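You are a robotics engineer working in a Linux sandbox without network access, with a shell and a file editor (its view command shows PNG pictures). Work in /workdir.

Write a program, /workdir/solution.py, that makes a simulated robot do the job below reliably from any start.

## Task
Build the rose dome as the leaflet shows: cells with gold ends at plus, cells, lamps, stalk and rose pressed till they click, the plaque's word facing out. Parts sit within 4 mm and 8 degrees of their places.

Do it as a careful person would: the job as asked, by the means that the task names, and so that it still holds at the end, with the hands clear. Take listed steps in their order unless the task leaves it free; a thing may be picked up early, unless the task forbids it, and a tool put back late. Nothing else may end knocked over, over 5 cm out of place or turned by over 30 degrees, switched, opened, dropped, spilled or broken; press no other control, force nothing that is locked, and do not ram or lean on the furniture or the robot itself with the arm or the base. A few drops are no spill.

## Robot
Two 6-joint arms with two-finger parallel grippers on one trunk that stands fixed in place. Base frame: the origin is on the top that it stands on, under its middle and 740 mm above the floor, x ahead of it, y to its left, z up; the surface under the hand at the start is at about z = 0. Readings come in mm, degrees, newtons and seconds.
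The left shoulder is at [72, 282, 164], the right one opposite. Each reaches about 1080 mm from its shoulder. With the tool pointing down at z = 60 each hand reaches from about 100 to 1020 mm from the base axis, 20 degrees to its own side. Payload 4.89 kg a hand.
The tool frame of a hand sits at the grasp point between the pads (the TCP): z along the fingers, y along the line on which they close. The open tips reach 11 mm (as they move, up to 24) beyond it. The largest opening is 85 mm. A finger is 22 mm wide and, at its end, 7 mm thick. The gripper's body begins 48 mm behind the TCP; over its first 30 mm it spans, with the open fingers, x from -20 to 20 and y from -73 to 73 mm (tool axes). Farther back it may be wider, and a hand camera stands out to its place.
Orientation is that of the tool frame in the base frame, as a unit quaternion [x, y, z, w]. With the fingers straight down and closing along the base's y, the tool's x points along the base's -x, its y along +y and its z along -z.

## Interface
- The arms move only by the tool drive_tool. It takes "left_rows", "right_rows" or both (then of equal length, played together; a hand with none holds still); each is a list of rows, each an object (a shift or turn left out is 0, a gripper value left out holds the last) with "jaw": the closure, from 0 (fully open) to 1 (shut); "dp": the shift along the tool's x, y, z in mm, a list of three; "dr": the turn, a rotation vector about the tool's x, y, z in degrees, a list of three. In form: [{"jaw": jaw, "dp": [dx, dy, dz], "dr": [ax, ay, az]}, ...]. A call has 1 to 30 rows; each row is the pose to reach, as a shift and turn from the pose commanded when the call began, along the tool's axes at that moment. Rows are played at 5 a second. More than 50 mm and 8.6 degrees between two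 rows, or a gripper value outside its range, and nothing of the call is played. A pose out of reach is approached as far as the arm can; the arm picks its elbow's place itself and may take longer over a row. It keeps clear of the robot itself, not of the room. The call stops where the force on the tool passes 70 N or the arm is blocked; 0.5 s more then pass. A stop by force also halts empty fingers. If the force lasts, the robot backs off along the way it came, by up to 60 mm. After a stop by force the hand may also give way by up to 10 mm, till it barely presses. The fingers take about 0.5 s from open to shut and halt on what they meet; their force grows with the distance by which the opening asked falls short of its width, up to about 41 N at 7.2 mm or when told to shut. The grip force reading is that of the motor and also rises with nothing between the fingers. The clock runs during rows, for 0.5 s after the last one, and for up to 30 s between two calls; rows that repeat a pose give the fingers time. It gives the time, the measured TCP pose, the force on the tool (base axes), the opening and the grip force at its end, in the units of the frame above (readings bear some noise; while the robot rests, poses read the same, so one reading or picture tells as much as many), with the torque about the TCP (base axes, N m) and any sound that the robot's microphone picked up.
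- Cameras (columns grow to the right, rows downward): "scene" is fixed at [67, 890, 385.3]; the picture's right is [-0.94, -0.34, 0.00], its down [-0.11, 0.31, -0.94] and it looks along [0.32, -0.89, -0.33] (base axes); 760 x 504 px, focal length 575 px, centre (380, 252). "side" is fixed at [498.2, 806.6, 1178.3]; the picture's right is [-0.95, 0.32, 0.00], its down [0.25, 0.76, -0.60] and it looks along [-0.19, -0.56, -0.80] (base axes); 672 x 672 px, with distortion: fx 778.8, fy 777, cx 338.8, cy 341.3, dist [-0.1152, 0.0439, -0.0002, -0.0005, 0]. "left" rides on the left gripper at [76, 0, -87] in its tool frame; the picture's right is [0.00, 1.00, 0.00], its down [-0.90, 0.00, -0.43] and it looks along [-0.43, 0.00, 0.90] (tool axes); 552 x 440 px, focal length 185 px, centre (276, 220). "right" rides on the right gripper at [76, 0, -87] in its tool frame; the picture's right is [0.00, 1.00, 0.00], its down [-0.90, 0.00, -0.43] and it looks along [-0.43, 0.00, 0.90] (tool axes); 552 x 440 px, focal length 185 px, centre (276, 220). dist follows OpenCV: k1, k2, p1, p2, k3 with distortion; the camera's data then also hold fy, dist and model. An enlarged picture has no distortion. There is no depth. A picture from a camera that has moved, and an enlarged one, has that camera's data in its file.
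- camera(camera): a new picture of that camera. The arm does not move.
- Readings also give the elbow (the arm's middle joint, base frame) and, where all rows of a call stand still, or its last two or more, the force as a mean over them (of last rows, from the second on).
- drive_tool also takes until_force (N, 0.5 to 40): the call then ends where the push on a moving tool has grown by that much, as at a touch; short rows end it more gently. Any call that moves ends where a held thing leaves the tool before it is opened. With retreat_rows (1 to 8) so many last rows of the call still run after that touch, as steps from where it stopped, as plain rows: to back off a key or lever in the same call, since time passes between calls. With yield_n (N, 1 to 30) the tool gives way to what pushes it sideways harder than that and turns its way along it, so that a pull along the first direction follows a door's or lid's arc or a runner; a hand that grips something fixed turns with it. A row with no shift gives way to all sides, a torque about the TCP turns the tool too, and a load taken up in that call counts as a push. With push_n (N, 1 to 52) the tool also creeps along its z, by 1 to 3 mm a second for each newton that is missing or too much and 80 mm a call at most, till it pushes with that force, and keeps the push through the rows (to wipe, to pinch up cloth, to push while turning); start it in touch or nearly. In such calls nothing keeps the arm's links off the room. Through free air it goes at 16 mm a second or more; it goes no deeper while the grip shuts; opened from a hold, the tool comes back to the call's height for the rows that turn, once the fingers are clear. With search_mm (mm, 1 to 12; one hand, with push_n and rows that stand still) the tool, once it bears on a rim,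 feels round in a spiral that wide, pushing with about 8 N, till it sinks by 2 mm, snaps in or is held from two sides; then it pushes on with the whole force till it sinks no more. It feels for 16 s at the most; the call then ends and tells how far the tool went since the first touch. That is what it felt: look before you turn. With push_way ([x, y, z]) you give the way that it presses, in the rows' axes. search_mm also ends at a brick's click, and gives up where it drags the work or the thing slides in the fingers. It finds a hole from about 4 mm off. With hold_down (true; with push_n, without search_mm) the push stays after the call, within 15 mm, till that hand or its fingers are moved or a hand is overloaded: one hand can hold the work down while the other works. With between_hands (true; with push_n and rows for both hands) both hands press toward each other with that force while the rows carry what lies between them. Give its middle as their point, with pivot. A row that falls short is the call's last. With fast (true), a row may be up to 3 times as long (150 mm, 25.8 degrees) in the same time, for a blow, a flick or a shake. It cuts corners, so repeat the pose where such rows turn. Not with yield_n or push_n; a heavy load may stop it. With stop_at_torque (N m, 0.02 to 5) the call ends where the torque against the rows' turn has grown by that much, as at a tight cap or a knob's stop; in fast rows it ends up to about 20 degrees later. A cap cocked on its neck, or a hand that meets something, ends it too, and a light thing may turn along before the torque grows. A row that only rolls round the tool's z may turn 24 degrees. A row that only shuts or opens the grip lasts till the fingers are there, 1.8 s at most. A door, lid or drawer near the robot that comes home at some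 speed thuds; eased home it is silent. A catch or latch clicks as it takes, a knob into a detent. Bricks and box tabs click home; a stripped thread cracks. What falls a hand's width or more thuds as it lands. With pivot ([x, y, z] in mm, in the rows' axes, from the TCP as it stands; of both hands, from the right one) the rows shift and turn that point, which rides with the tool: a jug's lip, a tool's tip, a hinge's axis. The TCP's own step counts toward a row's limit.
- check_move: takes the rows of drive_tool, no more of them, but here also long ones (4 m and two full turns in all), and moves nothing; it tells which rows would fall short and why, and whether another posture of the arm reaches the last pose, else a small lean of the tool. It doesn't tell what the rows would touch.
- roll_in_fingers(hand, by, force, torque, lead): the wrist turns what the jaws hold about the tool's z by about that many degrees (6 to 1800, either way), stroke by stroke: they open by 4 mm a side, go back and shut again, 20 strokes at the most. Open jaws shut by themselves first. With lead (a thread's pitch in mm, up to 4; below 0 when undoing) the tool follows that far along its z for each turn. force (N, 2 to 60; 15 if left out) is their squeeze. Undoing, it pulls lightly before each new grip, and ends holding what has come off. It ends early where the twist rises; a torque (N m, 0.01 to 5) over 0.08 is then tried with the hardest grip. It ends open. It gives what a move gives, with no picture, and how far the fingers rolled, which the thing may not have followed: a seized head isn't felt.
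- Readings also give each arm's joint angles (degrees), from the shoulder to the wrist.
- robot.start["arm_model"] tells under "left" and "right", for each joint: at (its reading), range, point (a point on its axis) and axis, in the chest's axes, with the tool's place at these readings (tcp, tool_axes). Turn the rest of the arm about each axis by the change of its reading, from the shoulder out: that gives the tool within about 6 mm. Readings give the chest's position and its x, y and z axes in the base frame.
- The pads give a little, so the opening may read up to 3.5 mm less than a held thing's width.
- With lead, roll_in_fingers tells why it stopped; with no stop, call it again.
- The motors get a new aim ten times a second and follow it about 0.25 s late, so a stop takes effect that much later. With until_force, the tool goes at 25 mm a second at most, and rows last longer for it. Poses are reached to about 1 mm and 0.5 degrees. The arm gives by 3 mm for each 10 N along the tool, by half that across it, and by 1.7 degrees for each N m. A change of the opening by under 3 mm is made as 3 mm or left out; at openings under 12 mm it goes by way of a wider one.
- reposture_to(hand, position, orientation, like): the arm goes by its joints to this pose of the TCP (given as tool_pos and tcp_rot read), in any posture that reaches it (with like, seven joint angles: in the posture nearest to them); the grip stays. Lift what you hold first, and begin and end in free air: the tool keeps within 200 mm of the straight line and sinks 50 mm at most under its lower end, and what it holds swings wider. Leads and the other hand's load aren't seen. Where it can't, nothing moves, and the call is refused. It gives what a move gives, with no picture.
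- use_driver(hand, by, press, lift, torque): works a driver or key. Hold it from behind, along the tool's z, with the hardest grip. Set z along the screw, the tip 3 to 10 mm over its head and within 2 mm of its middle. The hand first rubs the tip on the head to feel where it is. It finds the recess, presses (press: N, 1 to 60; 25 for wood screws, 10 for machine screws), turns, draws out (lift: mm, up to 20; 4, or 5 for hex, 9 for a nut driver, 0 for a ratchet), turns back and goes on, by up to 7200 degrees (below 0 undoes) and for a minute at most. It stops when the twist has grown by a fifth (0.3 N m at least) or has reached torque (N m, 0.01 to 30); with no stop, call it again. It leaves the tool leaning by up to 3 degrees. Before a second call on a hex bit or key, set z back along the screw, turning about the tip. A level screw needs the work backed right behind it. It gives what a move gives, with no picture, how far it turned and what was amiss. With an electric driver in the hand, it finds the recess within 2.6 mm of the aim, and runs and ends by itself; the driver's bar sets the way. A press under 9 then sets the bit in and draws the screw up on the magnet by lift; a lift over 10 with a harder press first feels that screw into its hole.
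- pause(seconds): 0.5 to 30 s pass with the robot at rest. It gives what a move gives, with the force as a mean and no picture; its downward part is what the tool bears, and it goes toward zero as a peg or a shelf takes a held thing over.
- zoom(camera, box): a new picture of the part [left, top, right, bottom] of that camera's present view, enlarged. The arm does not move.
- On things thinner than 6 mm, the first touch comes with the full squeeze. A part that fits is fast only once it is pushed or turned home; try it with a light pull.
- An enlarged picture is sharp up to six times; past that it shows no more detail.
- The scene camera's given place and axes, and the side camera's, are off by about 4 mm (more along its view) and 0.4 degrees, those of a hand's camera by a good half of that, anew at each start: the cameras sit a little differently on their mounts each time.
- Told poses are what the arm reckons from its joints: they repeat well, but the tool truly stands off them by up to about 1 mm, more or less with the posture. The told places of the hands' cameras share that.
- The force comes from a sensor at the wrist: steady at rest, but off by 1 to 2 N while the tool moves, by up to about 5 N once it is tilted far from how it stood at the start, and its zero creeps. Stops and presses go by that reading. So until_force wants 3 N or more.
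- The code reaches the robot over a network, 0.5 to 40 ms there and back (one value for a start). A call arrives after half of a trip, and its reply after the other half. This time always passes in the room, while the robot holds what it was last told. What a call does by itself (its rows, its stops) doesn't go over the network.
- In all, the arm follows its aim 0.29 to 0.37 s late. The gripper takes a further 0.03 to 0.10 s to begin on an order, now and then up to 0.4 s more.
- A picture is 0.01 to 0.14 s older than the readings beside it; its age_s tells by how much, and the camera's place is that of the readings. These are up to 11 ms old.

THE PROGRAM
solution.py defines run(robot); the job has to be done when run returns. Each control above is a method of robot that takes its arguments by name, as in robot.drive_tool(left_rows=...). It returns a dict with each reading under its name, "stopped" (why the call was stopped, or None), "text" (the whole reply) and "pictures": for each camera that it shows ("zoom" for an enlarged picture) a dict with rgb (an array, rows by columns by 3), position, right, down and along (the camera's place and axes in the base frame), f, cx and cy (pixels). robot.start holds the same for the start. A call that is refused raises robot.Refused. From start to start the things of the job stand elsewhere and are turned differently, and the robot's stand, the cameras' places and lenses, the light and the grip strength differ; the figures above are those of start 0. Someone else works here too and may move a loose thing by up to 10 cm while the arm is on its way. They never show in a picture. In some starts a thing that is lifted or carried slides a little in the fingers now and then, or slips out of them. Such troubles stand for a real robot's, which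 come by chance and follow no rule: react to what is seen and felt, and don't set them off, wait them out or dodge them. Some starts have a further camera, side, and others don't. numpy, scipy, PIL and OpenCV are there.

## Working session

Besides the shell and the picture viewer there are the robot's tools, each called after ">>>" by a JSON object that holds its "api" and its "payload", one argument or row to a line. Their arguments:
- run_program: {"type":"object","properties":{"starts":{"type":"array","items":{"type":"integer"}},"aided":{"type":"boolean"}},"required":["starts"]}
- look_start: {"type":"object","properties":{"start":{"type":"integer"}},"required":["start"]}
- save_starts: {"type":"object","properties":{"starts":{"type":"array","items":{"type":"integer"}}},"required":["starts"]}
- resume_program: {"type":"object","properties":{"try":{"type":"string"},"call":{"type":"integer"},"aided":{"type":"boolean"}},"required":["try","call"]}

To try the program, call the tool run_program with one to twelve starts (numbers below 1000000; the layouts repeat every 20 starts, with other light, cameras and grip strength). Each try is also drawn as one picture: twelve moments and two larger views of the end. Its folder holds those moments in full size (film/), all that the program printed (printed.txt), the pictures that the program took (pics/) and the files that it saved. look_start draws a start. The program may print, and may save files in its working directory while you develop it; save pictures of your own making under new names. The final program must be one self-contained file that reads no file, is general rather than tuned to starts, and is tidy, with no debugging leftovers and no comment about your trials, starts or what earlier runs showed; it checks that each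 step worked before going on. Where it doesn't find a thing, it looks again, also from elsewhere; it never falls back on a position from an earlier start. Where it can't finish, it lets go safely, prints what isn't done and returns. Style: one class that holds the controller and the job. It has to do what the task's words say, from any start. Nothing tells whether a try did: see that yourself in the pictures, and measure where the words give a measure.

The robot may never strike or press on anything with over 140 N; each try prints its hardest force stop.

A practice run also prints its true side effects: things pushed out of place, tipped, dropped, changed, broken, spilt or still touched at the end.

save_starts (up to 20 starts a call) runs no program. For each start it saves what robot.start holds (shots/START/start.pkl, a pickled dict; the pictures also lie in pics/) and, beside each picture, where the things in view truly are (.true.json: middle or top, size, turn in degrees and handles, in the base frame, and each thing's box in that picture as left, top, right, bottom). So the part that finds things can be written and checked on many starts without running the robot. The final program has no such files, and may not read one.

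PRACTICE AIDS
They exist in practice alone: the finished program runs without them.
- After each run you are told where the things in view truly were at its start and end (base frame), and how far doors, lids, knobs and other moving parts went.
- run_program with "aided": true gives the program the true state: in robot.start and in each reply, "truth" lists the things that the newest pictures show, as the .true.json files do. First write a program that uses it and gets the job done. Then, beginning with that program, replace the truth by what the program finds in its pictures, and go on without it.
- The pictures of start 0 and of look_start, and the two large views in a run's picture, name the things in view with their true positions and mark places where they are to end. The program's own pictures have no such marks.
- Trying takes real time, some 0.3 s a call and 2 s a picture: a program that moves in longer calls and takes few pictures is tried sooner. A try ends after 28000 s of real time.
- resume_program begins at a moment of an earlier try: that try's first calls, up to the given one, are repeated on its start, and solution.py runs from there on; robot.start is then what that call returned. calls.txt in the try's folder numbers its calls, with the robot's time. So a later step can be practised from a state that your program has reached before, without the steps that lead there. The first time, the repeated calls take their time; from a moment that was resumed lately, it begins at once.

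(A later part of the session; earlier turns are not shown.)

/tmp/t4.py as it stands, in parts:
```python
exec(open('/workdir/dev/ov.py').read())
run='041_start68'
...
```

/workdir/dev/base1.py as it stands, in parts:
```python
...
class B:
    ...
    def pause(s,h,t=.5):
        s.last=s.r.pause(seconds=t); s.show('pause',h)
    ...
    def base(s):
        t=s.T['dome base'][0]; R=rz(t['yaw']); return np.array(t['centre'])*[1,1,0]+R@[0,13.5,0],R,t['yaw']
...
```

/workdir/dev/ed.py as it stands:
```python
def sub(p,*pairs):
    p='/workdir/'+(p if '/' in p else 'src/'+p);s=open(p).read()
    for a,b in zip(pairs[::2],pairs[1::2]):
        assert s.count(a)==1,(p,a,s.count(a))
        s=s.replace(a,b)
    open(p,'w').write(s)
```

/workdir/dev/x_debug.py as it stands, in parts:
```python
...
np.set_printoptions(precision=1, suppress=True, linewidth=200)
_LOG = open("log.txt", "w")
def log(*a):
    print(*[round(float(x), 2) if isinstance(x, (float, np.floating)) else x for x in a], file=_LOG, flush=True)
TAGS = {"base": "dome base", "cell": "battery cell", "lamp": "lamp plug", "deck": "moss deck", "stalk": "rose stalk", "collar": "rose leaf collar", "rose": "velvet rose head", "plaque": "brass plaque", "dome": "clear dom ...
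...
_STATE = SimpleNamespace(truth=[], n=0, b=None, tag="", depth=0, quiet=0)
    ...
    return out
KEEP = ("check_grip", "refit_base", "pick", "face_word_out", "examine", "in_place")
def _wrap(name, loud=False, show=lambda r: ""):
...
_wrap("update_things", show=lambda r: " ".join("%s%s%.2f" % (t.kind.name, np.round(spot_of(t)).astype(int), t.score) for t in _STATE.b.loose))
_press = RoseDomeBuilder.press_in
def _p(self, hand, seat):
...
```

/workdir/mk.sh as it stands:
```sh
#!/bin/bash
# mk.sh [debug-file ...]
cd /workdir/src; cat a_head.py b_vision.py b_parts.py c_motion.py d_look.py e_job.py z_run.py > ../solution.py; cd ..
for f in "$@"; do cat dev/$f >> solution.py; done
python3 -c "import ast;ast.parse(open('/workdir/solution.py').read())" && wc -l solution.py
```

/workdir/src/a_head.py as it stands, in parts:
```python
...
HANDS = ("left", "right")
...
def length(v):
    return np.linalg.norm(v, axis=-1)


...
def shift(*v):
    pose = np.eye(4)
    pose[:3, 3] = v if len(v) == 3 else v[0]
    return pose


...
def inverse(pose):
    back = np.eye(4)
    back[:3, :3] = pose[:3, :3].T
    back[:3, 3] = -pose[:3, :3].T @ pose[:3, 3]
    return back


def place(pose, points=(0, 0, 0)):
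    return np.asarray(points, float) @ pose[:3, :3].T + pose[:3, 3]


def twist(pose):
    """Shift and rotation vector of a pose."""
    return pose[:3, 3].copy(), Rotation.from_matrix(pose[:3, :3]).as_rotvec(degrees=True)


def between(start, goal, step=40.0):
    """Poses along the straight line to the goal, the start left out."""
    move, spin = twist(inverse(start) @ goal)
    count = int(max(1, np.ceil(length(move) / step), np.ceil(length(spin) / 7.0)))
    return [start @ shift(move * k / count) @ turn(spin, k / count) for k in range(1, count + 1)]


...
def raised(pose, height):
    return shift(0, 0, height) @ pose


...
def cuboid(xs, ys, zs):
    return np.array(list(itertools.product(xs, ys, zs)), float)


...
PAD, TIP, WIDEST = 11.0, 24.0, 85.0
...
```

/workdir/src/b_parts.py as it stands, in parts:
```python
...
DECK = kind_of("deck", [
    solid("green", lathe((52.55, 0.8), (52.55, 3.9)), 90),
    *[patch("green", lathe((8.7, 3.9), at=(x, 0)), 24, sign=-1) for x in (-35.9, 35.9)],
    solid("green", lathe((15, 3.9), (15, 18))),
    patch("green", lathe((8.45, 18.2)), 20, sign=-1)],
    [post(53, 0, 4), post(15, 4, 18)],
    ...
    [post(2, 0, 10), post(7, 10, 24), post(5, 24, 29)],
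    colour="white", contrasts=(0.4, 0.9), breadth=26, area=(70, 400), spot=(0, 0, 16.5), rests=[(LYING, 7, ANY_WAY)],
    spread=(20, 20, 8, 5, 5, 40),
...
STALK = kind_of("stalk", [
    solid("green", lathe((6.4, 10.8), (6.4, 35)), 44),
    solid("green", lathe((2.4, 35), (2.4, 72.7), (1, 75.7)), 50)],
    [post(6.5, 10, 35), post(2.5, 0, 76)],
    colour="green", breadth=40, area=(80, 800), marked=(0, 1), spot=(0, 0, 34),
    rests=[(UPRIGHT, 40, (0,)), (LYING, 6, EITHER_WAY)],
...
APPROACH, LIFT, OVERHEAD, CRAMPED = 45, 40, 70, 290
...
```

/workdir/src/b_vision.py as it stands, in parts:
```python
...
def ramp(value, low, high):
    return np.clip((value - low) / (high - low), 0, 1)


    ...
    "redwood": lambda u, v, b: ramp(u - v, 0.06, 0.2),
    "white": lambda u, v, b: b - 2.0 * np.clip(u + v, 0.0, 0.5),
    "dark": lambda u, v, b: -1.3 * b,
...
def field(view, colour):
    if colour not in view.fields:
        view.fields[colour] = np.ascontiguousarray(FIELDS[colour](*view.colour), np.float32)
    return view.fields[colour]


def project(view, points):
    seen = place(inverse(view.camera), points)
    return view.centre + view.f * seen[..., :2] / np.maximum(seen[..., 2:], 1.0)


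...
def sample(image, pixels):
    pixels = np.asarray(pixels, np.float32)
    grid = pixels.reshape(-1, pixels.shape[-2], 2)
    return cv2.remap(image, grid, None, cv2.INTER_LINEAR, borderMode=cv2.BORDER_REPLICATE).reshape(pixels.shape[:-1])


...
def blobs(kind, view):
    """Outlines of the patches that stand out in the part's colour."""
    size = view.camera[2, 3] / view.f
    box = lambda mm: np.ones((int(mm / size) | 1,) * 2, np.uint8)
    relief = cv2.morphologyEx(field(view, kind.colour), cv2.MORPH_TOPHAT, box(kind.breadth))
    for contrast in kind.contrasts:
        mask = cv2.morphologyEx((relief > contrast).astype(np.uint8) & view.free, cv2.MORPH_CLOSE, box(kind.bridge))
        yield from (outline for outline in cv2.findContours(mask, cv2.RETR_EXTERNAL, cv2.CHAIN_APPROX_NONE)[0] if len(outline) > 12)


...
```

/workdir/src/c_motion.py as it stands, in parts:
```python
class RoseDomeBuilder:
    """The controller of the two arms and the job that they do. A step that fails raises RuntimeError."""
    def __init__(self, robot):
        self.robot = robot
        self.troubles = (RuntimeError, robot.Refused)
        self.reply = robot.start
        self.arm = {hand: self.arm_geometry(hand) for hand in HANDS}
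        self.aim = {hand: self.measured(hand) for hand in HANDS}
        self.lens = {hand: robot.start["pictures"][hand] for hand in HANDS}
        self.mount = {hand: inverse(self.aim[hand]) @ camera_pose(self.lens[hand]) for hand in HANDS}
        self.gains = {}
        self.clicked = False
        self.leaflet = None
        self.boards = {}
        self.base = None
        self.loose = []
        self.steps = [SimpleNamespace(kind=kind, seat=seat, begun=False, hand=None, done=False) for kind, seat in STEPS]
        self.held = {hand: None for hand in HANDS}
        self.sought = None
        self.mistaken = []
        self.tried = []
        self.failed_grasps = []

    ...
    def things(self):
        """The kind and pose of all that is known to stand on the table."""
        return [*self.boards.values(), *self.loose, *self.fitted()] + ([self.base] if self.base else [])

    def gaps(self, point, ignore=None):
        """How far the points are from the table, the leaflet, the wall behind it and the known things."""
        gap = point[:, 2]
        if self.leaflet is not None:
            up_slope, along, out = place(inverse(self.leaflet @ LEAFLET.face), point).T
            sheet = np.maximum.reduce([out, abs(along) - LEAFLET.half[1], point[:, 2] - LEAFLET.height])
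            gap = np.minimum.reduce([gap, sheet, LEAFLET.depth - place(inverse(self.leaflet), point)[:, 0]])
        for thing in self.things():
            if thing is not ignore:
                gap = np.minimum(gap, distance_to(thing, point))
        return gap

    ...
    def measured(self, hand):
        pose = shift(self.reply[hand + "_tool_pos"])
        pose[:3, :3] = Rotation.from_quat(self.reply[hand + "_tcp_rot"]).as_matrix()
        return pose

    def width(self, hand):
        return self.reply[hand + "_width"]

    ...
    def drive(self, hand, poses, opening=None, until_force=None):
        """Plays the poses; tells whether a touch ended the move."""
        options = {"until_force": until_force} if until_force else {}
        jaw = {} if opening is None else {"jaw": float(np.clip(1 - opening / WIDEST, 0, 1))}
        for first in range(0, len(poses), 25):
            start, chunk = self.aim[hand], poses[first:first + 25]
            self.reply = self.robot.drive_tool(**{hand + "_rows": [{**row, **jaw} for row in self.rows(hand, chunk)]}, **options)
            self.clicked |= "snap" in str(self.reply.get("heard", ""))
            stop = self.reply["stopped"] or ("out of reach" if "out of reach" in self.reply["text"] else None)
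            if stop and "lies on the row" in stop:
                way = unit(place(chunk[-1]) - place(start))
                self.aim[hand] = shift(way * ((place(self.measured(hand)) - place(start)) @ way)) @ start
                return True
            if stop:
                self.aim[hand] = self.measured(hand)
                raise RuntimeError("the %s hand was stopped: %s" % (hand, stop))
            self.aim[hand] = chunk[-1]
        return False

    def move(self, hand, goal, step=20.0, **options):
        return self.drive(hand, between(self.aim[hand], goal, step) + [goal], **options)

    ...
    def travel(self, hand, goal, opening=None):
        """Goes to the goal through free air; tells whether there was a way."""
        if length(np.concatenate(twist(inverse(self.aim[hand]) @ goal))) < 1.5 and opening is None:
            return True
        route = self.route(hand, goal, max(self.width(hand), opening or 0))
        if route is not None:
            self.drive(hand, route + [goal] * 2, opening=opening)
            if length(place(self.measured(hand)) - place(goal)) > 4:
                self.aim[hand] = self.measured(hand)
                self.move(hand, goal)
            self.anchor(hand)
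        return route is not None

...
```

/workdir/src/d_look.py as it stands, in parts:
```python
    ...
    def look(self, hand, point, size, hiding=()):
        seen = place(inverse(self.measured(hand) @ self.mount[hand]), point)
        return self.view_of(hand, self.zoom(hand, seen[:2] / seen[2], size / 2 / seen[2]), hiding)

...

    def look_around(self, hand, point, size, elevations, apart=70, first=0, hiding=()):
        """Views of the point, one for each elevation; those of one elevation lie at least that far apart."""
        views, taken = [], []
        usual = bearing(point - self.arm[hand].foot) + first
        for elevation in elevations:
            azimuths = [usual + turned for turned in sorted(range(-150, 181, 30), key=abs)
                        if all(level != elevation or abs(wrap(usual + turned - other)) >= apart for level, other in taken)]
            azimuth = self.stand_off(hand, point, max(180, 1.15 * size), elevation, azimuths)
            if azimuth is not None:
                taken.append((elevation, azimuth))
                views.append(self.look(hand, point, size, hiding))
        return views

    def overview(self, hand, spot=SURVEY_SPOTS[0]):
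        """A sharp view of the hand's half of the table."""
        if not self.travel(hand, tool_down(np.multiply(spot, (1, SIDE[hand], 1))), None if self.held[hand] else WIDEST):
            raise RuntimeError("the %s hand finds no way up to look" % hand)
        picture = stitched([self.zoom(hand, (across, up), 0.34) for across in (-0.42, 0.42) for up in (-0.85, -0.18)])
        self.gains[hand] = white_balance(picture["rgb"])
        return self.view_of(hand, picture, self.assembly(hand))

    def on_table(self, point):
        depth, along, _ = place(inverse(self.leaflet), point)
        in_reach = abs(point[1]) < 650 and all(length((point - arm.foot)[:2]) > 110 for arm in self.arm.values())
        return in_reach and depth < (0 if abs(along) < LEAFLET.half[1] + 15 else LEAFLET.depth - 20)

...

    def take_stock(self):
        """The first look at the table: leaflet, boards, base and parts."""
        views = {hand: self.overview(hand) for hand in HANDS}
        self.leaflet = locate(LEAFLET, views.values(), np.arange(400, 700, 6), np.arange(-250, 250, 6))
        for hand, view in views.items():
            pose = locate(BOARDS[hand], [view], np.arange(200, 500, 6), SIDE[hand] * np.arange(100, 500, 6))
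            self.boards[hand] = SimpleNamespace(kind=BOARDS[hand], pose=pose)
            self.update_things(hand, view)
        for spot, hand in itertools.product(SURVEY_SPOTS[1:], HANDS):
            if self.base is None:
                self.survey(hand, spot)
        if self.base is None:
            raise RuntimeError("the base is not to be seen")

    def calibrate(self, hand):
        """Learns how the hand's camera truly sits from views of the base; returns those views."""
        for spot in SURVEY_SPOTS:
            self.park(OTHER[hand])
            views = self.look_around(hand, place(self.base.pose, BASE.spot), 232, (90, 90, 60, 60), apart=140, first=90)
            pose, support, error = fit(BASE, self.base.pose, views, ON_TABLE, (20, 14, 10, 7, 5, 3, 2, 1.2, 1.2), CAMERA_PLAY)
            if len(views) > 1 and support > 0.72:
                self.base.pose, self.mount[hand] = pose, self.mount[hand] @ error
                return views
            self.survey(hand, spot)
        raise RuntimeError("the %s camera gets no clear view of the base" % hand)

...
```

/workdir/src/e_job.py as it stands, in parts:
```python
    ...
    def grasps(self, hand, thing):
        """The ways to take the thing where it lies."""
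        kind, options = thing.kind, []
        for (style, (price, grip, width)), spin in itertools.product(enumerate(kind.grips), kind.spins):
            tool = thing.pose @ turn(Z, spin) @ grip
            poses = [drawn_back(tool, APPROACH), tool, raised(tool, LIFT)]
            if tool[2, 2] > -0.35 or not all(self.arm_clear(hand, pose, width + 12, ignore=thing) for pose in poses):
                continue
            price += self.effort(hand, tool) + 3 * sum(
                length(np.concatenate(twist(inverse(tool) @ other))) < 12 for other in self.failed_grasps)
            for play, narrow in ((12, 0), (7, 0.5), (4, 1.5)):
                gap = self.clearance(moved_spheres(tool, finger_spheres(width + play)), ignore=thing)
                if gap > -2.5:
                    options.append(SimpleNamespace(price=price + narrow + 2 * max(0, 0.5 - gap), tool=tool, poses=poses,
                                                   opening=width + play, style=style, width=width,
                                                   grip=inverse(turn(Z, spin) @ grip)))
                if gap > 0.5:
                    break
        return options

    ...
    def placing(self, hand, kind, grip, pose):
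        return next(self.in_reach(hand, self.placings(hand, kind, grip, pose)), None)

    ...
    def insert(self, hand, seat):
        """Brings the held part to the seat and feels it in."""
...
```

```bash
cd /workdir; cat > /tmp/e.py <<'E'
import sys; sys.path.insert(0,'/workdir/dev')
from ed import sub
sub('b_vision.py',
'''        yield from (outline for outline in cv2.findContours(mask, cv2.RETR_EXTERNAL, cv2.CHAIN_APPROX_NONE)[0] if len(outline) > 12)
''','''        for outline in cv2.findContours(mask, cv2.RETR_LIST, cv2.CHAIN_APPROX_NONE)[0]:
            if len(outline) > 12 and cv2.contourArea(outline, oriented=True) < 0:
                yield outline
''',
'''    "white": lambda''','''    "pine": lambda u, v, b: ramp(u + v, 0.15, 0.4),
    "white": lambda''')
sub('b_parts.py','contrasts=(0.4, 0.9)','contrasts=(0.4, 0.9, 1.6)')
sub('c_motion.py',
'''        self.leaflet = None
''','''        self.leaflet = None
        self.wall = -np.inf
''',
'''the leaflet, the wall behind it and the known things."""
        gap = point[:, 2]
''','''the leaflet, the walls and the known things."""
        gap = np.minimum(point[:, 2], point[:, 1] - self.wall)
''',
'''            if stop:
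                self.aim[hand] = self.measured(hand)
                raise RuntimeError("the %s hand was stopped: %s" % (hand, stop))
            self.aim[hand] = chunk[-1]
''','''            self.aim[hand] = self.measured(hand) if stop else chunk[-1]
            if self.reply["stopped"] or apart(self.aim[hand], chunk[-1]) > 2.5:
                raise RuntimeError("the %s hand was stopped: %s" % (hand, stop))
''',
'if length(np.concatenate(twist(inverse(self.aim[hand]) @ goal))) < 1.5 and','if apart(self.aim[hand], goal) < 1.5 and')
sub('e_job.py','''3 * sum(
                length(np.concatenate(twist(inverse(tool) @ other))) < 12 for other''','''3 * sum(apart(tool, other) < 12 for other''')
sub('a_head.py','''def between(''','''def apart(pose, other):
    """How far two poses are apart, a degree counting as a millimetre."""
    return length(np.concatenate(twist(inverse(pose) @ other)))


def between(''')
sub('d_look.py',
'''elevations, apart=70,''','''elevations, spacing=70,''','>= apart for','>= spacing for','apart=140','spacing=140',
'in_reach = abs(point[1]) < 650 and','in_reach = self.wall + 10 < point[1] < 700 and',
'''    def take_stock(self):
        """The first look at the table: leaflet, boards, base and parts."""
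        views = {hand: self.overview(hand) for hand in HANDS}
''','''    def find_wall(self):
        """Finds where the table's wood ends at the wall on the right."""
        view, ys = self.look("right", (400, -780, 0), 600), np.arange(-560, -1000, -5)
        lines = np.stack([cuboid((x,), ys, (0,)) for x in range(300, 600, 20)])
        wood = np.median(sample(field(view, "pine"), project(view, lines)), axis=0)
        self.wall = ys[np.argmax(np.cumsum(wood - 0.5))]

    def take_stock(self):
        """The first look at the table: wall, leaflet, boards, base and parts."""
        views = {hand: self.overview(hand) for hand in HANDS}
        self.find_wall()
''')
sub('dev/x_debug.py','''_press = Rose''','''_wrap("find_wall", show=lambda r: "wall %d" % _STATE.b.wall)
_press = Rose''','"examine", "in_place")','"examine", "in_place", "search_base")')
E
python3 /tmp/e.py; python3 - <<'E'
import cv2,numpy as np
m=np.zeros((50,50),np.uint8);m[5:45,5:45]=1;m[10:40,10:40]=0;m[20:30,20:30]=1
print([cv2.contourArea(o,oriented=True) for o in cv2.findContours(m,cv2.RETR_LIST,cv2.CHAIN_APPROX_NONE)[0]])
E
python3 /tmp/t4.py | tail -11 | cut -c1-150
cat > dev/x_drop.py <<'E'
# ======== development only: parts are let fall on purpose, to practise the recovery ========
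import os as _os
_N = int(_os.getcwd().split("start")[-1])
_MODES = ("hover", "overhead", "lift", "carry", "rim")
_DROP = SimpleNamespace(step=None, mode=None)
ATTEMPTS = 7
def _tell(b, kind, what):
    b.robot.camera(camera="scene"); T = list(_STATE.truth)
    for c in HANDS:
        b.robot.camera(camera=c); T += _STATE.truth
    seen = {(tuple(t["centre"]), t["tilt"], t["yaw"]) for t in T if t["name"] == TAGS[kind.name]}
    log("  @@", what, kind.name, ["%s r%.0f tilt %s" % (place(inverse(b.base.pose), c), length(place(inverse(b.base.pose), c)[:2]), tilt) for c, tilt, _ in seen])
def _drop(b, hand, poses=None, first=0):
    kind = b.held[hand].kind; mode, _DROP.mode = _DROP.mode, None
    poses = poses or [b.aim[hand]] * 4
    jaw = float(np.clip(1 - (b.width(hand) + 14) / WIDEST, 0, 1))
    rows = [dict(r, jaw=jaw) if i >= first else r for i, r in enumerate(b.rows(hand, poses))]
    b.reply = b.robot.drive_tool(**{hand + "_rows": rows}); b.aim[hand] = b.measured(hand)
    b.robot.pause(seconds=3); b.held[hand] = None
    _tell(b, kind, "DROP " + mode)
    raise RuntimeError("let fall on purpose: " + kind.name)
_co = RoseDomeBuilder.carry_out
def _c(self, step):
    i = next(k for k, s in enumerate(self.steps) if s is step)
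    _DROP.mode = PLAN(i, step.kind.name)
    try: _co(self, step); log("  @@ ok", step.kind.name)
    except RuntimeError as e:
        log("  @@ FAILED", e); _tell(self, step.kind, "left")
        if step.kind in (DECK, STALK): raise
RoseDomeBuilder.carry_out = _c
_hv = RoseDomeBuilder.hover
def _h(self, hand, seat):
    held = self.held[hand]
    if _DROP.mode == "lift": _drop(self, hand)
    if _DROP.mode in ("carry", "overhead"):
        way = self.placing(hand, held.kind, held.grip, self.base.pose @ seat)
        route = self.route(hand, raised(way.poses[0], OVERHEAD), self.width(hand))
        if route and _DROP.mode == "carry" and len(route) > 7:
            n = len(route) // 2
            if n > 3: self.drive(hand, route[:n - 3])
            _drop(self, hand, route[max(0, n - 3):n + 3], 2)
        if route: self.drive(hand, route + [route[-1]]); _drop(self, hand)
    way = _hv(self, hand, seat)
    if _DROP.mode == "hover": self.move(hand, shift(2, 2, 0) @ self.aim[hand]); _drop(self, hand)
    if _DROP.mode == "rim":
        self.move(hand, shift(2.5, 2.5, 0) @ raised(way.tool, held.kind.entry + 5), step=5, until_force=4); _drop(self, hand)
    return way
RoseDomeBuilder.hover = _h
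_co2 = RoseDomeBuilder.recover
print = lambda *a: log("  PRINT", *[str(x)[:110] for x in a])
PLAN = lambda i, name: _MODES[(i + _N) % 5]
E
./mk.sh x_debug.py x_drop.py
```

```text
[-81.0, 959.0, -1521.0]
12 1 [(array([426.1,  54.4,  35.3]), np.float64(0.55), 87)]
12 2 [(array([426.9,  54.4,  34.4]), np.float64(0.53), 82), (array([340.1, -13.4,  17.8]), np.float64(0.09), 88)]
28 0 [(array([425.9,  54.3,  35.4]), np.float64(0.51), 87), (array([377.9,  24. ,  14.2]), np.float64(0.2), 90), (array([341.1,  -2.4,  30.7]), np.flo
28 1 [(array([426.9,  54.6,  34.5]), np.float64(0.53), 81)]
28 2 [(array([426.9,  54.5,  34.4]), np.float64(0.52), 82), (array([350. , -14.3,  26.6]), np.float64(0.09), 90)]
from truth [426.9  54.5  34.6] 0.6071075366455947 80.79183577478685
 blob [-20.4   4.1] 701 0.29
 blob [-1.   0.5] 229 0.68
 blob [-4.4  0.5] 212 0.74
 blob [15.1 15. ] 564 0.45
 blob [3.1 6.3] 226 0.68
1607 solution.py
```

>>> {"api": "run_program", "payload": {
  "starts": [69,70,76,77,78],
  "aided": true
}}

```text
start 69: the program crashed; ended at 7 s after 12 calls; force stops 0; side effects: none; picture: runs/043_start69/film.png
truly, at the start (base frame, mm): dome base middle [321.0, 94.0, 15.0], turned 178.0 degrees; moss deck middle [365.0, 374.0, 17.0], turned -173.0 degrees; rose leaf collar middle [437.0, -81.0, 17.0], turned -17.0 degrees; brass plaque middle [259.0, -220.0, 22.0], turned -90.0 degrees; clear dome middle [477.0, -195.0, 88.0], turned -12.0 degrees; battery cell middle [212.0, 407.0, 15.0], turned -81.0 degrees; battery cell middle [226.0, 318.0, 15.0], turned -81.0 degrees; lamp plug middle [483.0, 338.0, 15.0], turned 163.0 degrees; lamp plug middle [352.0, 266.0, 15.0], turned 48.0 degrees; rose stalk middle [339.0, -105.0, 48.0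], turned -90.0 degrees; velvet rose head middle [95.0, -63.0, 27.0], turned 130.0 degrees; rose dome leaflet middle [635.0, 105.0, 133.0], turned -90.0 degrees; rose dome trimmings board middle [364.0, -180.0, 11.0], turned -90.0 degrees; rose dome parts board middle [326.0, 379.0, 10.0], turned -81.0 degrees
truly, at the end (base frame, mm): dome base middle [321.0, 94.0, 15.0], turned 178.0 degrees; moss deck middle [365.0, 374.0, 17.0], turned -173.0 degrees; rose leaf collar middle [437.0, -81.0, 17.0], turned -17.0 degrees; brass plaque middle [259.0, -220.0, 22.0], turned -90.0 degrees; clear dome middle [477.0, -195.0, 88.0], turned -12.0 degrees; battery cell middle [212.0, 407.0, 15.0], turned -81.0 degrees; battery cell middle [226.0, 318.0, 15.0], turned -81.0 degrees; lamp plug middle [483.0, 338.0, 15.0], turned 163.0 degrees; lamp plug middle [352.0, 266.0, 15.0], turned 48.0 degrees; rose stalk middle [339.0, -105.0, 48.0], turned -90.0 degrees; velvet rose head middle [95.0, -63.0, 27.0], turned 130.0 degrees
Traceback (most recent call last):
  File "solution.py", line 1552, in run
    try: b.build()
         ~~~~~~~^^
  File "solution.py", line 1430, in build
    self.take_stock()
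    ~~~~~~~~~~~~~~~^^
  File "solution.py", line 978, in take_stock
    self.find_wall()
    ~~~~~~~~~~~~~~^^
  File "solution.py", line 1512, in g
    if name != "direct_grasp" or not _STATE.quiet: log("#%d t%.0f r%.0f" % (_STATE.n, self.reply["time"], _time.time() - _STATE.t0), name, *[x if isinstance(x, (str, int)) else getattr(getattr(x, "kind", x), "name", "") for x in a])
                                                   ~~~^^^^^^^^^^^^^^^^^^^^^^^^^^^^^^^^^^^^^^^^^^^^^^^^^^^^^^^^^^^^^^^^^^^^^^^^^^^^^^^^^^^^^^^^^^^^^^^^^^^^^^^^^^^^^^^^^^^^^^^^^^^^^^^^^^^^^^^^^^^^^^^^^^^^^^^^^^^^^^^^^^^^^^^^^^^^^^^^^^
  File "solution.py", line 1451, in log
    print(*[round(float(x), 2) if isinstance(x, (float, np.floating)) else x for x in a], file=_LOG, flush=True)
    ~~~~~^^^^^^^^^^^^^^^^^^^^^^^^^^^^^^^^^^^^^^^^^^^^^^^^^^^^^^^^^^^^^^^^^^^^^^^^^^^^^^^^^^^^^^^^^^^^^^^^^^^^^^^
TypeError: <lambda>() got an unexpected keyword argument 'file'

During handling of the above exception, another exception occurred:

Traceback (most recent call last):
  File "solution.py", line 1554, in run
    log(_tb.format_exc()); print(_tb.format_exc()[-300:])
    ~~~^^^^^^^^^^^^^^^^^^
  File "solution.py", line 1451, in log
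    print(*[round(float(x), 2) if isinstance(x, (float, np.floating)) else x for x in a], file=_LOG, flush=True)
    ~~~~~^^^^^^^^^^^^^^^^^^^^^^^^^^^^^^^^^^^^^^^^^^^^^^^^^^^^^^^^^^^^^^^^^^^^^^^^^^^^^^^^^^^^^^^^^^^^^^^^^^^^^^^
TypeError: <lambda>() got an unexpected keyword argument 'file'

start 70: the program crashed; ended at 7 s after 12 calls; force stops 0; side effects: none; picture: runs/043_start70/film.png
truly, at the start (base frame, mm): dome base middle [267.0, 10.0, 15.0], turned -80.0 degrees; moss deck middle [388.0, 341.0, 17.0], turned -166.0 degrees; rose leaf collar middle [285.0, -397.0, 17.0], turned -177.0 degrees; brass plaque middle [230.0, -305.0, 22.0], turned -102.0 degrees; clear dome middle [429.0, -292.0, 88.0], turned 5.0 degrees; battery cell middle [211.0, 339.0, 15.0], turned -91.0 degrees; battery cell middle [209.0, 249.0, 15.0], turned -91.0 degrees; lamp plug middle [392.0, 257.0, 15.0], turned 72.0 degrees; lamp plug middle [329.0, 248.0, 15.0], turned -71.0 degrees; rose stalk middle [332.0, -209.0, 48.0], turned -102.0 degrees; velvet rose head middle [122.0, -194.0, 27.0], turned 147.0 degrees; rose dome leaflet middle [631.0, 34.0, 133.0], turned -89.0 degrees; rose dome parts board middle [319.0, 292.0, 10.0], turned -91.0 degrees
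truly, at the end (base frame, mm): dome base middle [267.0, 10.0, 15.0], turned -80.0 degrees; moss deck middle [388.0, 341.0, 17.0], turned -166.0 degrees; rose leaf collar middle [285.0, -397.0, 17.0], turned -177.0 degrees; brass plaque middle [230.0, -305.0, 22.0], turned -102.0 degrees; clear dome middle [429.0, -292.0, 88.0], turned 5.0 degrees; battery cell middle [211.0, 339.0, 15.0], turned -91.0 degrees; battery cell middle [209.0, 249.0, 15.0], turned -91.0 degrees; lamp plug middle [392.0, 257.0, 15.0], turned 72.0 degrees; lamp plug middle [329.0, 248.0, 15.0], turned -71.0 degrees; rose stalk middle [332.0, -209.0, 48.0], turned -102.0 degrees; velvet rose head middle [122.0, -194.0, 27.0], turned 147.0 degrees; rose dome trimmings board middle [341.0, -288.0, 11.0], turned -102.0 degrees; rose dome parts board middle [319.0, 292.0, 10.0], turned -91.0 degrees
Traceback (most recent call last):
  File "solution.py", line 1552, in run
    try: b.build()
         ~~~~~~~^^
  File "solution.py", line 1430, in build
    self.take_stock()
    ~~~~~~~~~~~~~~~^^
  File "solution.py", line 978, in take_stock
    self.find_wall()
    ~~~~~~~~~~~~~~^^
  File "solution.py", line 1512, in g
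    if name != "direct_grasp" or not _STATE.quiet: log("#%d t%.0f r%.0f" % (_STATE.n, self.reply["time"], _time.time() - _STATE.t0), name, *[x if isinstance(x, (str, int)) else getattr(getattr(x, "kind", x), "name", "") for x in a])
                                                   ~~~^^^^^^^^^^^^^^^^^^^^^^^^^^^^^^^^^^^^^^^^^^^^^^^^^^^^^^^^^^^^^^^^^^^^^^^^^^^^^^^^^^^^^^^^^^^^^^^^^^^^^^^^^^^^^^^^^^^^^^^^^^^^^^^^^^^^^^^^^^^^^^^^^^^^^^^^^^^^^^^^^^^^^^^^^^^^^^^^^^
  File "solution.py", line 1451, in log
    print(*[round(float(x), 2) if isinstance(x, (float, np.floating)) else x for x in a], file=_LOG, flush=True)
    ~~~~~^^^^^^^^^^^^^^^^^^^^^^^^^^^^^^^^^^^^^^^^^^^^^^^^^^^^^^^^^^^^^^^^^^^^^^^^^^^^^^^^^^^^^^^^^^^^^^^^^^^^^^^
TypeError: <lambda>() got an unexpected keyword argument 'file'

During handling of the above exception, another exception occurred:

Traceback (most recent call last):
  File "solution.py", line 1554, in run
    log(_tb.format_exc()); print(_tb.format_exc()[-300:])
    ~~~^^^^^^^^^^^^^^^^^^
  File "solution.py", line 1451, in log
    print(*[round(float(x), 2) if isinstance(x, (float, np.floating)) else x for x in a], file=_LOG, flush=True)
    ~~~~~^^^^^^^^^^^^^^^^^^^^^^^^^^^^^^^^^^^^^^^^^^^^^^^^^^^^^^^^^^^^^^^^^^^^^^^^^^^^^^^^^^^^^^^^^^^^^^^^^^^^^^^
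TypeError: <lambda>() got an unexpected keyword argument 'file'

start 76: the program crashed; ended at 8 s after 12 calls; force stops 0; side effects: none; picture: runs/043_start76/film.png
truly, at the start (base frame, mm): dome base middle [390.0, -59.0, 15.0], turned 71.0 degrees; moss deck middle [446.0, 266.0, 17.0], turned -154.0 degrees; rose leaf collar middle [439.0, -235.0, 17.0], turned -145.0 degrees; brass plaque middle [255.0, -379.0, 22.0], turned -91.0 degrees; clear dome middle [441.0, -378.0, 88.0], turned 164.0 degrees; battery cell middle [255.0, 279.0, 15.0], turned -91.0 degrees; battery cell middle [253.0, 189.0, 15.0], turned -91.0 degrees; lamp plug middle [329.0, 320.0, 15.0], turned 81.0 degrees; lamp plug middle [296.0, 334.0, 15.0], turned -8.0 degrees; rose stalk middle [337.0, -266.0, 48.0], turned -91.0 degrees; velvet rose head middle [248.0, -237.0, 35.0], turned -26.0 degrees; rose dome leaflet middle [636.0, -72.0, 133.0], turned -90.0 degrees; rose dome trimmings board middle [361.0, -341.0, 11.0], turned -91.0 degrees; rose dome parts board middle [363.0, 232.0, 10.0], turned -91.0 degrees
truly, at the end (base frame, mm): dome base middle [390.0, -59.0, 15.0], turned 71.0 degrees; moss deck middle [446.0, 266.0, 17.0], turned -154.0 degrees; rose leaf collar middle [439.0, -235.0, 17.0], turned -145.0 degrees; brass plaque middle [255.0, -379.0, 22.0], turned -91.0 degrees; clear dome middle [441.0, -378.0, 88.0], turned 164.0 degrees; battery cell middle [255.0, 279.0, 15.0], turned -91.0 degrees; battery cell middle [253.0, 189.0, 15.0], turned -91.0 degrees; lamp plug middle [329.0, 320.0, 15.0], turned 81.0 degrees; lamp plug middle [296.0, 334.0, 15.0], turned -8.0 degrees; rose stalk middle [337.0, -266.0, 48.0], turned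 -91.0 degrees; velvet rose head middle [248.0, -237.0, 35.0], turned -26.0 degrees; rose dome parts board middle [363.0, 232.0, 10.0], turned -91.0 degrees
Traceback (most recent call last):
  File "solution.py", line 1552, in run
    try: b.build()
         ~~~~~~~^^
  File "solution.py", line 1430, in build
    self.take_stock()
    ~~~~~~~~~~~~~~~^^
  File "solution.py", line 978, in take_stock
    self.find_wall()
    ~~~~~~~~~~~~~~^^
  File "solution.py", line 1512, in g
    if name != "direct_grasp" or not _STATE.quiet: log("#%d t%.0f r%.0f" % (_STATE.n, self.reply["time"], _time.time() - _STATE.t0), name, *[x if isinstance(x, (str, int)) else getattr(getattr(x, "kind", x), "name", "") for x in a])
                                                   ~~~^^^^^^^^^^^^^^^^^^^^^^^^^^^^^^^^^^^^^^^^^^^^^^^^^^^^^^^^^^^^^^^^^^^^^^^^^^^^^^^^^^^^^^^^^^^^^^^^^^^^^^^^^^^^^^^^^^^^^^^^^^^^^^^^^^^^^^^^^^^^^^^^^^^^^^^^^^^^^^^^^^^^^^^^^^^^^^^^^^
  File "solution.py", line 1451, in log
    print(*[round(float(x), 2) if isinstance(x, (float, np.floating)) else x for x in a], file=_LOG, flush=True)
    ~~~~~^^^^^^^^^^^^^^^^^^^^^^^^^^^^^^^^^^^^^^^^^^^^^^^^^^^^^^^^^^^^^^^^^^^^^^^^^^^^^^^^^^^^^^^^^^^^^^^^^^^^^^^
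TypeError: <lambda>() got an unexpected keyword argument 'file'

During handling of the above exception, another exception occurred:

Traceback (most recent call last):
  File "solution.py", line 1554, in run
    log(_tb.format_exc()); print(_tb.format_exc()[-300:])
    ~~~^^^^^^^^^^^^^^^^^^
  File "solution.py", line 1451, in log
    print(*[round(float(x), 2) if isinstance(x, (float, np.floating)) else x for x in a], file=_LOG, flush=True)
    ~~~~~^^^^^^^^^^^^^^^^^^^^^^^^^^^^^^^^^^^^^^^^^^^^^^^^^^^^^^^^^^^^^^^^^^^^^^^^^^^^^^^^^^^^^^^^^^^^^^^^^^^^^^^
TypeError: <lambda>() got an unexpected keyword argument 'file'

start 77: the program crashed; ended at 6 s after 12 calls; force stops 0; side effects: none; picture: runs/043_start77/film.png
truly, at the start (base frame, mm): dome base middle [320.0, 58.0, 15.0], turned 37.0 degrees; moss deck middle [388.0, 254.0, 17.0], turned 95.0 degrees; rose leaf collar middle [317.0, -357.0, 15.0], turned 105.0 degrees; brass plaque middle [255.0, -270.0, 22.0], turned -90.0 degrees; clear dome middle [457.0, -247.0, 88.0], turned 85.0 degrees; battery cell middle [248.0, 412.0, 15.0], turned -97.0 degrees; battery cell middle [237.0, 323.0, 15.0], turned -97.0 degrees; lamp plug middle [390.0, 361.0, 15.0], turned -122.0 degrees; lamp plug middle [281.0, 405.0, 15.0], turned -129.0 degrees; rose stalk middle [335.0, -155.0, 48.0], turned -90.0 degrees; velvet rose head middle [166.0, -188.0, 27.0], turned 20.0 degrees; rose dome leaflet middle [637.0, 19.0, 133.0], turned -90.0 degrees; rose dome trimmings board middle [360.0, -230.0, 11.0], turned -90.0 degrees; rose dome parts board middle [350.0, 354.0, 10.0], turned -97.0 degrees
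truly, at the end (base frame, mm): dome base middle [320.0, 58.0, 15.0], turned 37.0 degrees; moss deck middle [388.0, 254.0, 17.0], turned 95.0 degrees; rose leaf collar middle [317.0, -357.0, 15.0], turned 105.0 degrees; brass plaque middle [255.0, -270.0, 22.0], turned -90.0 degrees; clear dome middle [457.0, -247.0, 88.0], turned 85.0 degrees; battery cell middle [248.0, 412.0, 15.0], turned -97.0 degrees; battery cell middle [237.0, 323.0, 15.0], turned -97.0 degrees; lamp plug middle [390.0, 361.0, 15.0], turned -122.0 degrees; lamp plug middle [281.0, 405.0, 15.0], turned -129.0 degrees; rose stalk middle [335.0, -155.0, 48.0], turned -90.0 degrees; velvet rose head middle [166.0, -188.0, 27.0], turned 20.0 degrees; rose dome trimmings board middle [360.0, -230.0, 11.0], turned -90.0 degrees
Traceback (most recent call last):
  File "solution.py", line 1552, in run
    try: b.build()
         ~~~~~~~^^
  File "solution.py", line 1430, in build
    self.take_stock()
    ~~~~~~~~~~~~~~~^^
  File "solution.py", line 978, in take_stock
    self.find_wall()
    ~~~~~~~~~~~~~~^^
  File "solution.py", line 1512, in g
    if name != "direct_grasp" or not _STATE.quiet: log("#%d t%.0f r%.0f" % (_STATE.n, self.reply["time"], _time.time() - _STATE.t0), name, *[x if isinstance(x, (str, int)) else getattr(getattr(x, "kind", x), "name", "") for x in a])
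                                                   ~~~^^^^^^^^^^^^^^^^^^^^^^^^^^^^^^^^^^^^^^^^^^^^^^^^^^^^^^^^^^^^^^^^^^^^^^^^^^^^^^^^^^^^^^^^^^^^^^^^^^^^^^^^^^^^^^^^^^^^^^^^^^^^^^^^^^^^^^^^^^^^^^^^^^^^^^^^^^^^^^^^^^^^^^^^^^^^^^^^^^
  File "solution.py", line 1451, in log
    print(*[round(float(x), 2) if isinstance(x, (float, np.floating)) else x for x in a], file=_LOG, flush=True)
    ~~~~~^^^^^^^^^^^^^^^^^^^^^^^^^^^^^^^^^^^^^^^^^^^^^^^^^^^^^^^^^^^^^^^^^^^^^^^^^^^^^^^^^^^^^^^^^^^^^^^^^^^^^^^
TypeError: <lambda>() got an unexpected keyword argument 'file'

During handling of the above exception, another exception occurred:

Traceback (most recent call last):
  File "solution.py", line 1554, in run
    log(_tb.format_exc()); print(_tb.format_exc()[-300:])
    ~~~^^^^^^^^^^^^^^^^^^
  File "solution.py", line 1451, in log
    print(*[round(float(x), 2) if isinstance(x, (float, np.floating)) else x for x in a], file=_LOG, flush=True)
    ~~~~~^^^^^^^^^^^^^^^^^^^^^^^^^^^^^^^^^^^^^^^^^^^^^^^^^^^^^^^^^^^^^^^^^^^^^^^^^^^^^^^^^^^^^^^^^^^^^^^^^^^^^^^
TypeError: <lambda>() got an unexpected keyword argument 'file'

start 78: the program crashed; ended at 7 s after 12 calls; force stops 0; side effects: none; picture: runs/043_start78/film.png
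truly, at the start (base frame, mm): dome base middle [324.0, 11.0, 15.0], turned -98.0 degrees; moss deck middle [334.0, 218.0, 17.0], turned 23.0 degrees; rose leaf collar middle [321.0, -344.0, 17.0], turned 30.0 degrees; brass plaque middle [244.0, -273.0, 22.0], turned -88.0 degrees; clear dome middle [425.0, -186.0, 88.0], turned 164.0 degrees; battery cell middle [239.0, 382.0, 15.0], turned -109.0 degrees; battery cell middle [210.0, 297.0, 15.0], turned -109.0 degrees; lamp plug middle [409.0, 399.0, 15.0], turned 32.0 degrees; lamp plug middle [336.0, 401.0, 15.0], turned 22.0 degrees; rose stalk middle [320.0, -155.0, 48.0], turned -88.0 degrees; velvet rose head middle [175.0, -179.0, 27.0], turned 42.0 degrees; rose dome leaflet middle [639.0, 35.0, 133.0], turned -90.0 degrees; rose dome parts board middle [328.0, 305.0, 10.0], turned -109.0 degrees; rose dome trimmings board middle [348.0, -229.0, 11.0], turned -88.0 degrees
truly, at the end (base frame, mm): dome base middle [324.0, 11.0, 15.0], turned -98.0 degrees; moss deck middle [334.0, 218.0, 17.0], turned 23.0 degrees; rose leaf collar middle [321.0, -344.0, 17.0], turned 30.0 degrees; brass plaque middle [244.0, -273.0, 22.0], turned -88.0 degrees; clear dome middle [425.0, -186.0, 88.0], turned 164.0 degrees; battery cell middle [239.0, 382.0, 15.0], turned -109.0 degrees; battery cell middle [210.0, 297.0, 15.0], turned -109.0 degrees; lamp plug middle [409.0, 399.0, 15.0], turned 32.0 degrees; lamp plug middle [336.0, 401.0, 15.0], turned 22.0 degrees; rose stalk middle [320.0, -155.0, 48.0], turned -88.0 degrees; velvet rose head middle [175.0, -179.0, 27.0], turned 42.0 degrees; rose dome parts board middle [328.0, 305.0, 10.0], turned -109.0 degrees; rose dome trimmings board middle [348.0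, -229.0, 11.0], turned -88.0 degrees
Traceback (most recent call last):
  File "solution.py", line 1552, in run
    try: b.build()
         ~~~~~~~^^
  File "solution.py", line 1430, in build
    self.take_stock()
    ~~~~~~~~~~~~~~~^^
  File "solution.py", line 978, in take_stock
    self.find_wall()
    ~~~~~~~~~~~~~~^^
  File "solution.py", line 1512, in g
    if name != "direct_grasp" or not _STATE.quiet: log("#%d t%.0f r%.0f" % (_STATE.n, self.reply["time"], _time.time() - _STATE.t0), name, *[x if isinstance(x, (str, int)) else getattr(getattr(x, "kind", x), "name", "") for x in a])
                                                   ~~~^^^^^^^^^^^^^^^^^^^^^^^^^^^^^^^^^^^^^^^^^^^^^^^^^^^^^^^^^^^^^^^^^^^^^^^^^^^^^^^^^^^^^^^^^^^^^^^^^^^^^^^^^^^^^^^^^^^^^^^^^^^^^^^^^^^^^^^^^^^^^^^^^^^^^^^^^^^^^^^^^^^^^^^^^^^^^^^^^^
  File "solution.py", line 1451, in log
    print(*[round(float(x), 2) if isinstance(x, (float, np.floating)) else x for x in a], file=_LOG, flush=True)
    ~~~~~^^^^^^^^^^^^^^^^^^^^^^^^^^^^^^^^^^^^^^^^^^^^^^^^^^^^^^^^^^^^^^^^^^^^^^^^^^^^^^^^^^^^^^^^^^^^^^^^^^^^^^^
TypeError: <lambda>() got an unexpected keyword argument 'file'

During handling of the above exception, another exception occurred:

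Traceback (most recent call last):
  File "solution.py", line 1554, in run
    log(_tb.format_exc()); print(_tb.format_exc()[-300:])
    ~~~^^^^^^^^^^^^^^^^^^
  File "solution.py", line 1451, in log
    print(*[round(float(x), 2) if isinstance(x, (float, np.floating)) else x for x in a], file=_LOG, flush=True)
    ~~~~~^^^^^^^^^^^^^^^^^^^^^^^^^^^^^^^^^^^^^^^^^^^^^^^^^^^^^^^^^^^^^^^^^^^^^^^^^^^^^^^^^^^^^^^^^^^^^^^^^^^^^^^
TypeError: <lambda>() got an unexpected keyword argument 'file'
```

```bash
cd /workdir; sed -i '/^print = lambda/d; /^_co2 = /d' dev/x_drop.py; sed -i 's/^_LOG = open/_print = print\n_LOG = open/; s/    print(\*\[round/    _print(*[round/' dev/x_debug.py; echo 'print = lambda *a: log("  PRINT", *[str(x)[:110] for x in a])' >> dev/x_drop.py; ./mk.sh x_debug.py x_drop.py; cd /tmp && python3 -c "
import runpy;d=None
import os;os.makedirs('/tmp/000_start1',exist_ok=True);os.chdir('/tmp/000_start1');d=runpy.run_path('/workdir/solution.py');d['print']('x');print(open('log.txt').read())"
```

```text
1607 solution.py
  PRINT x
```

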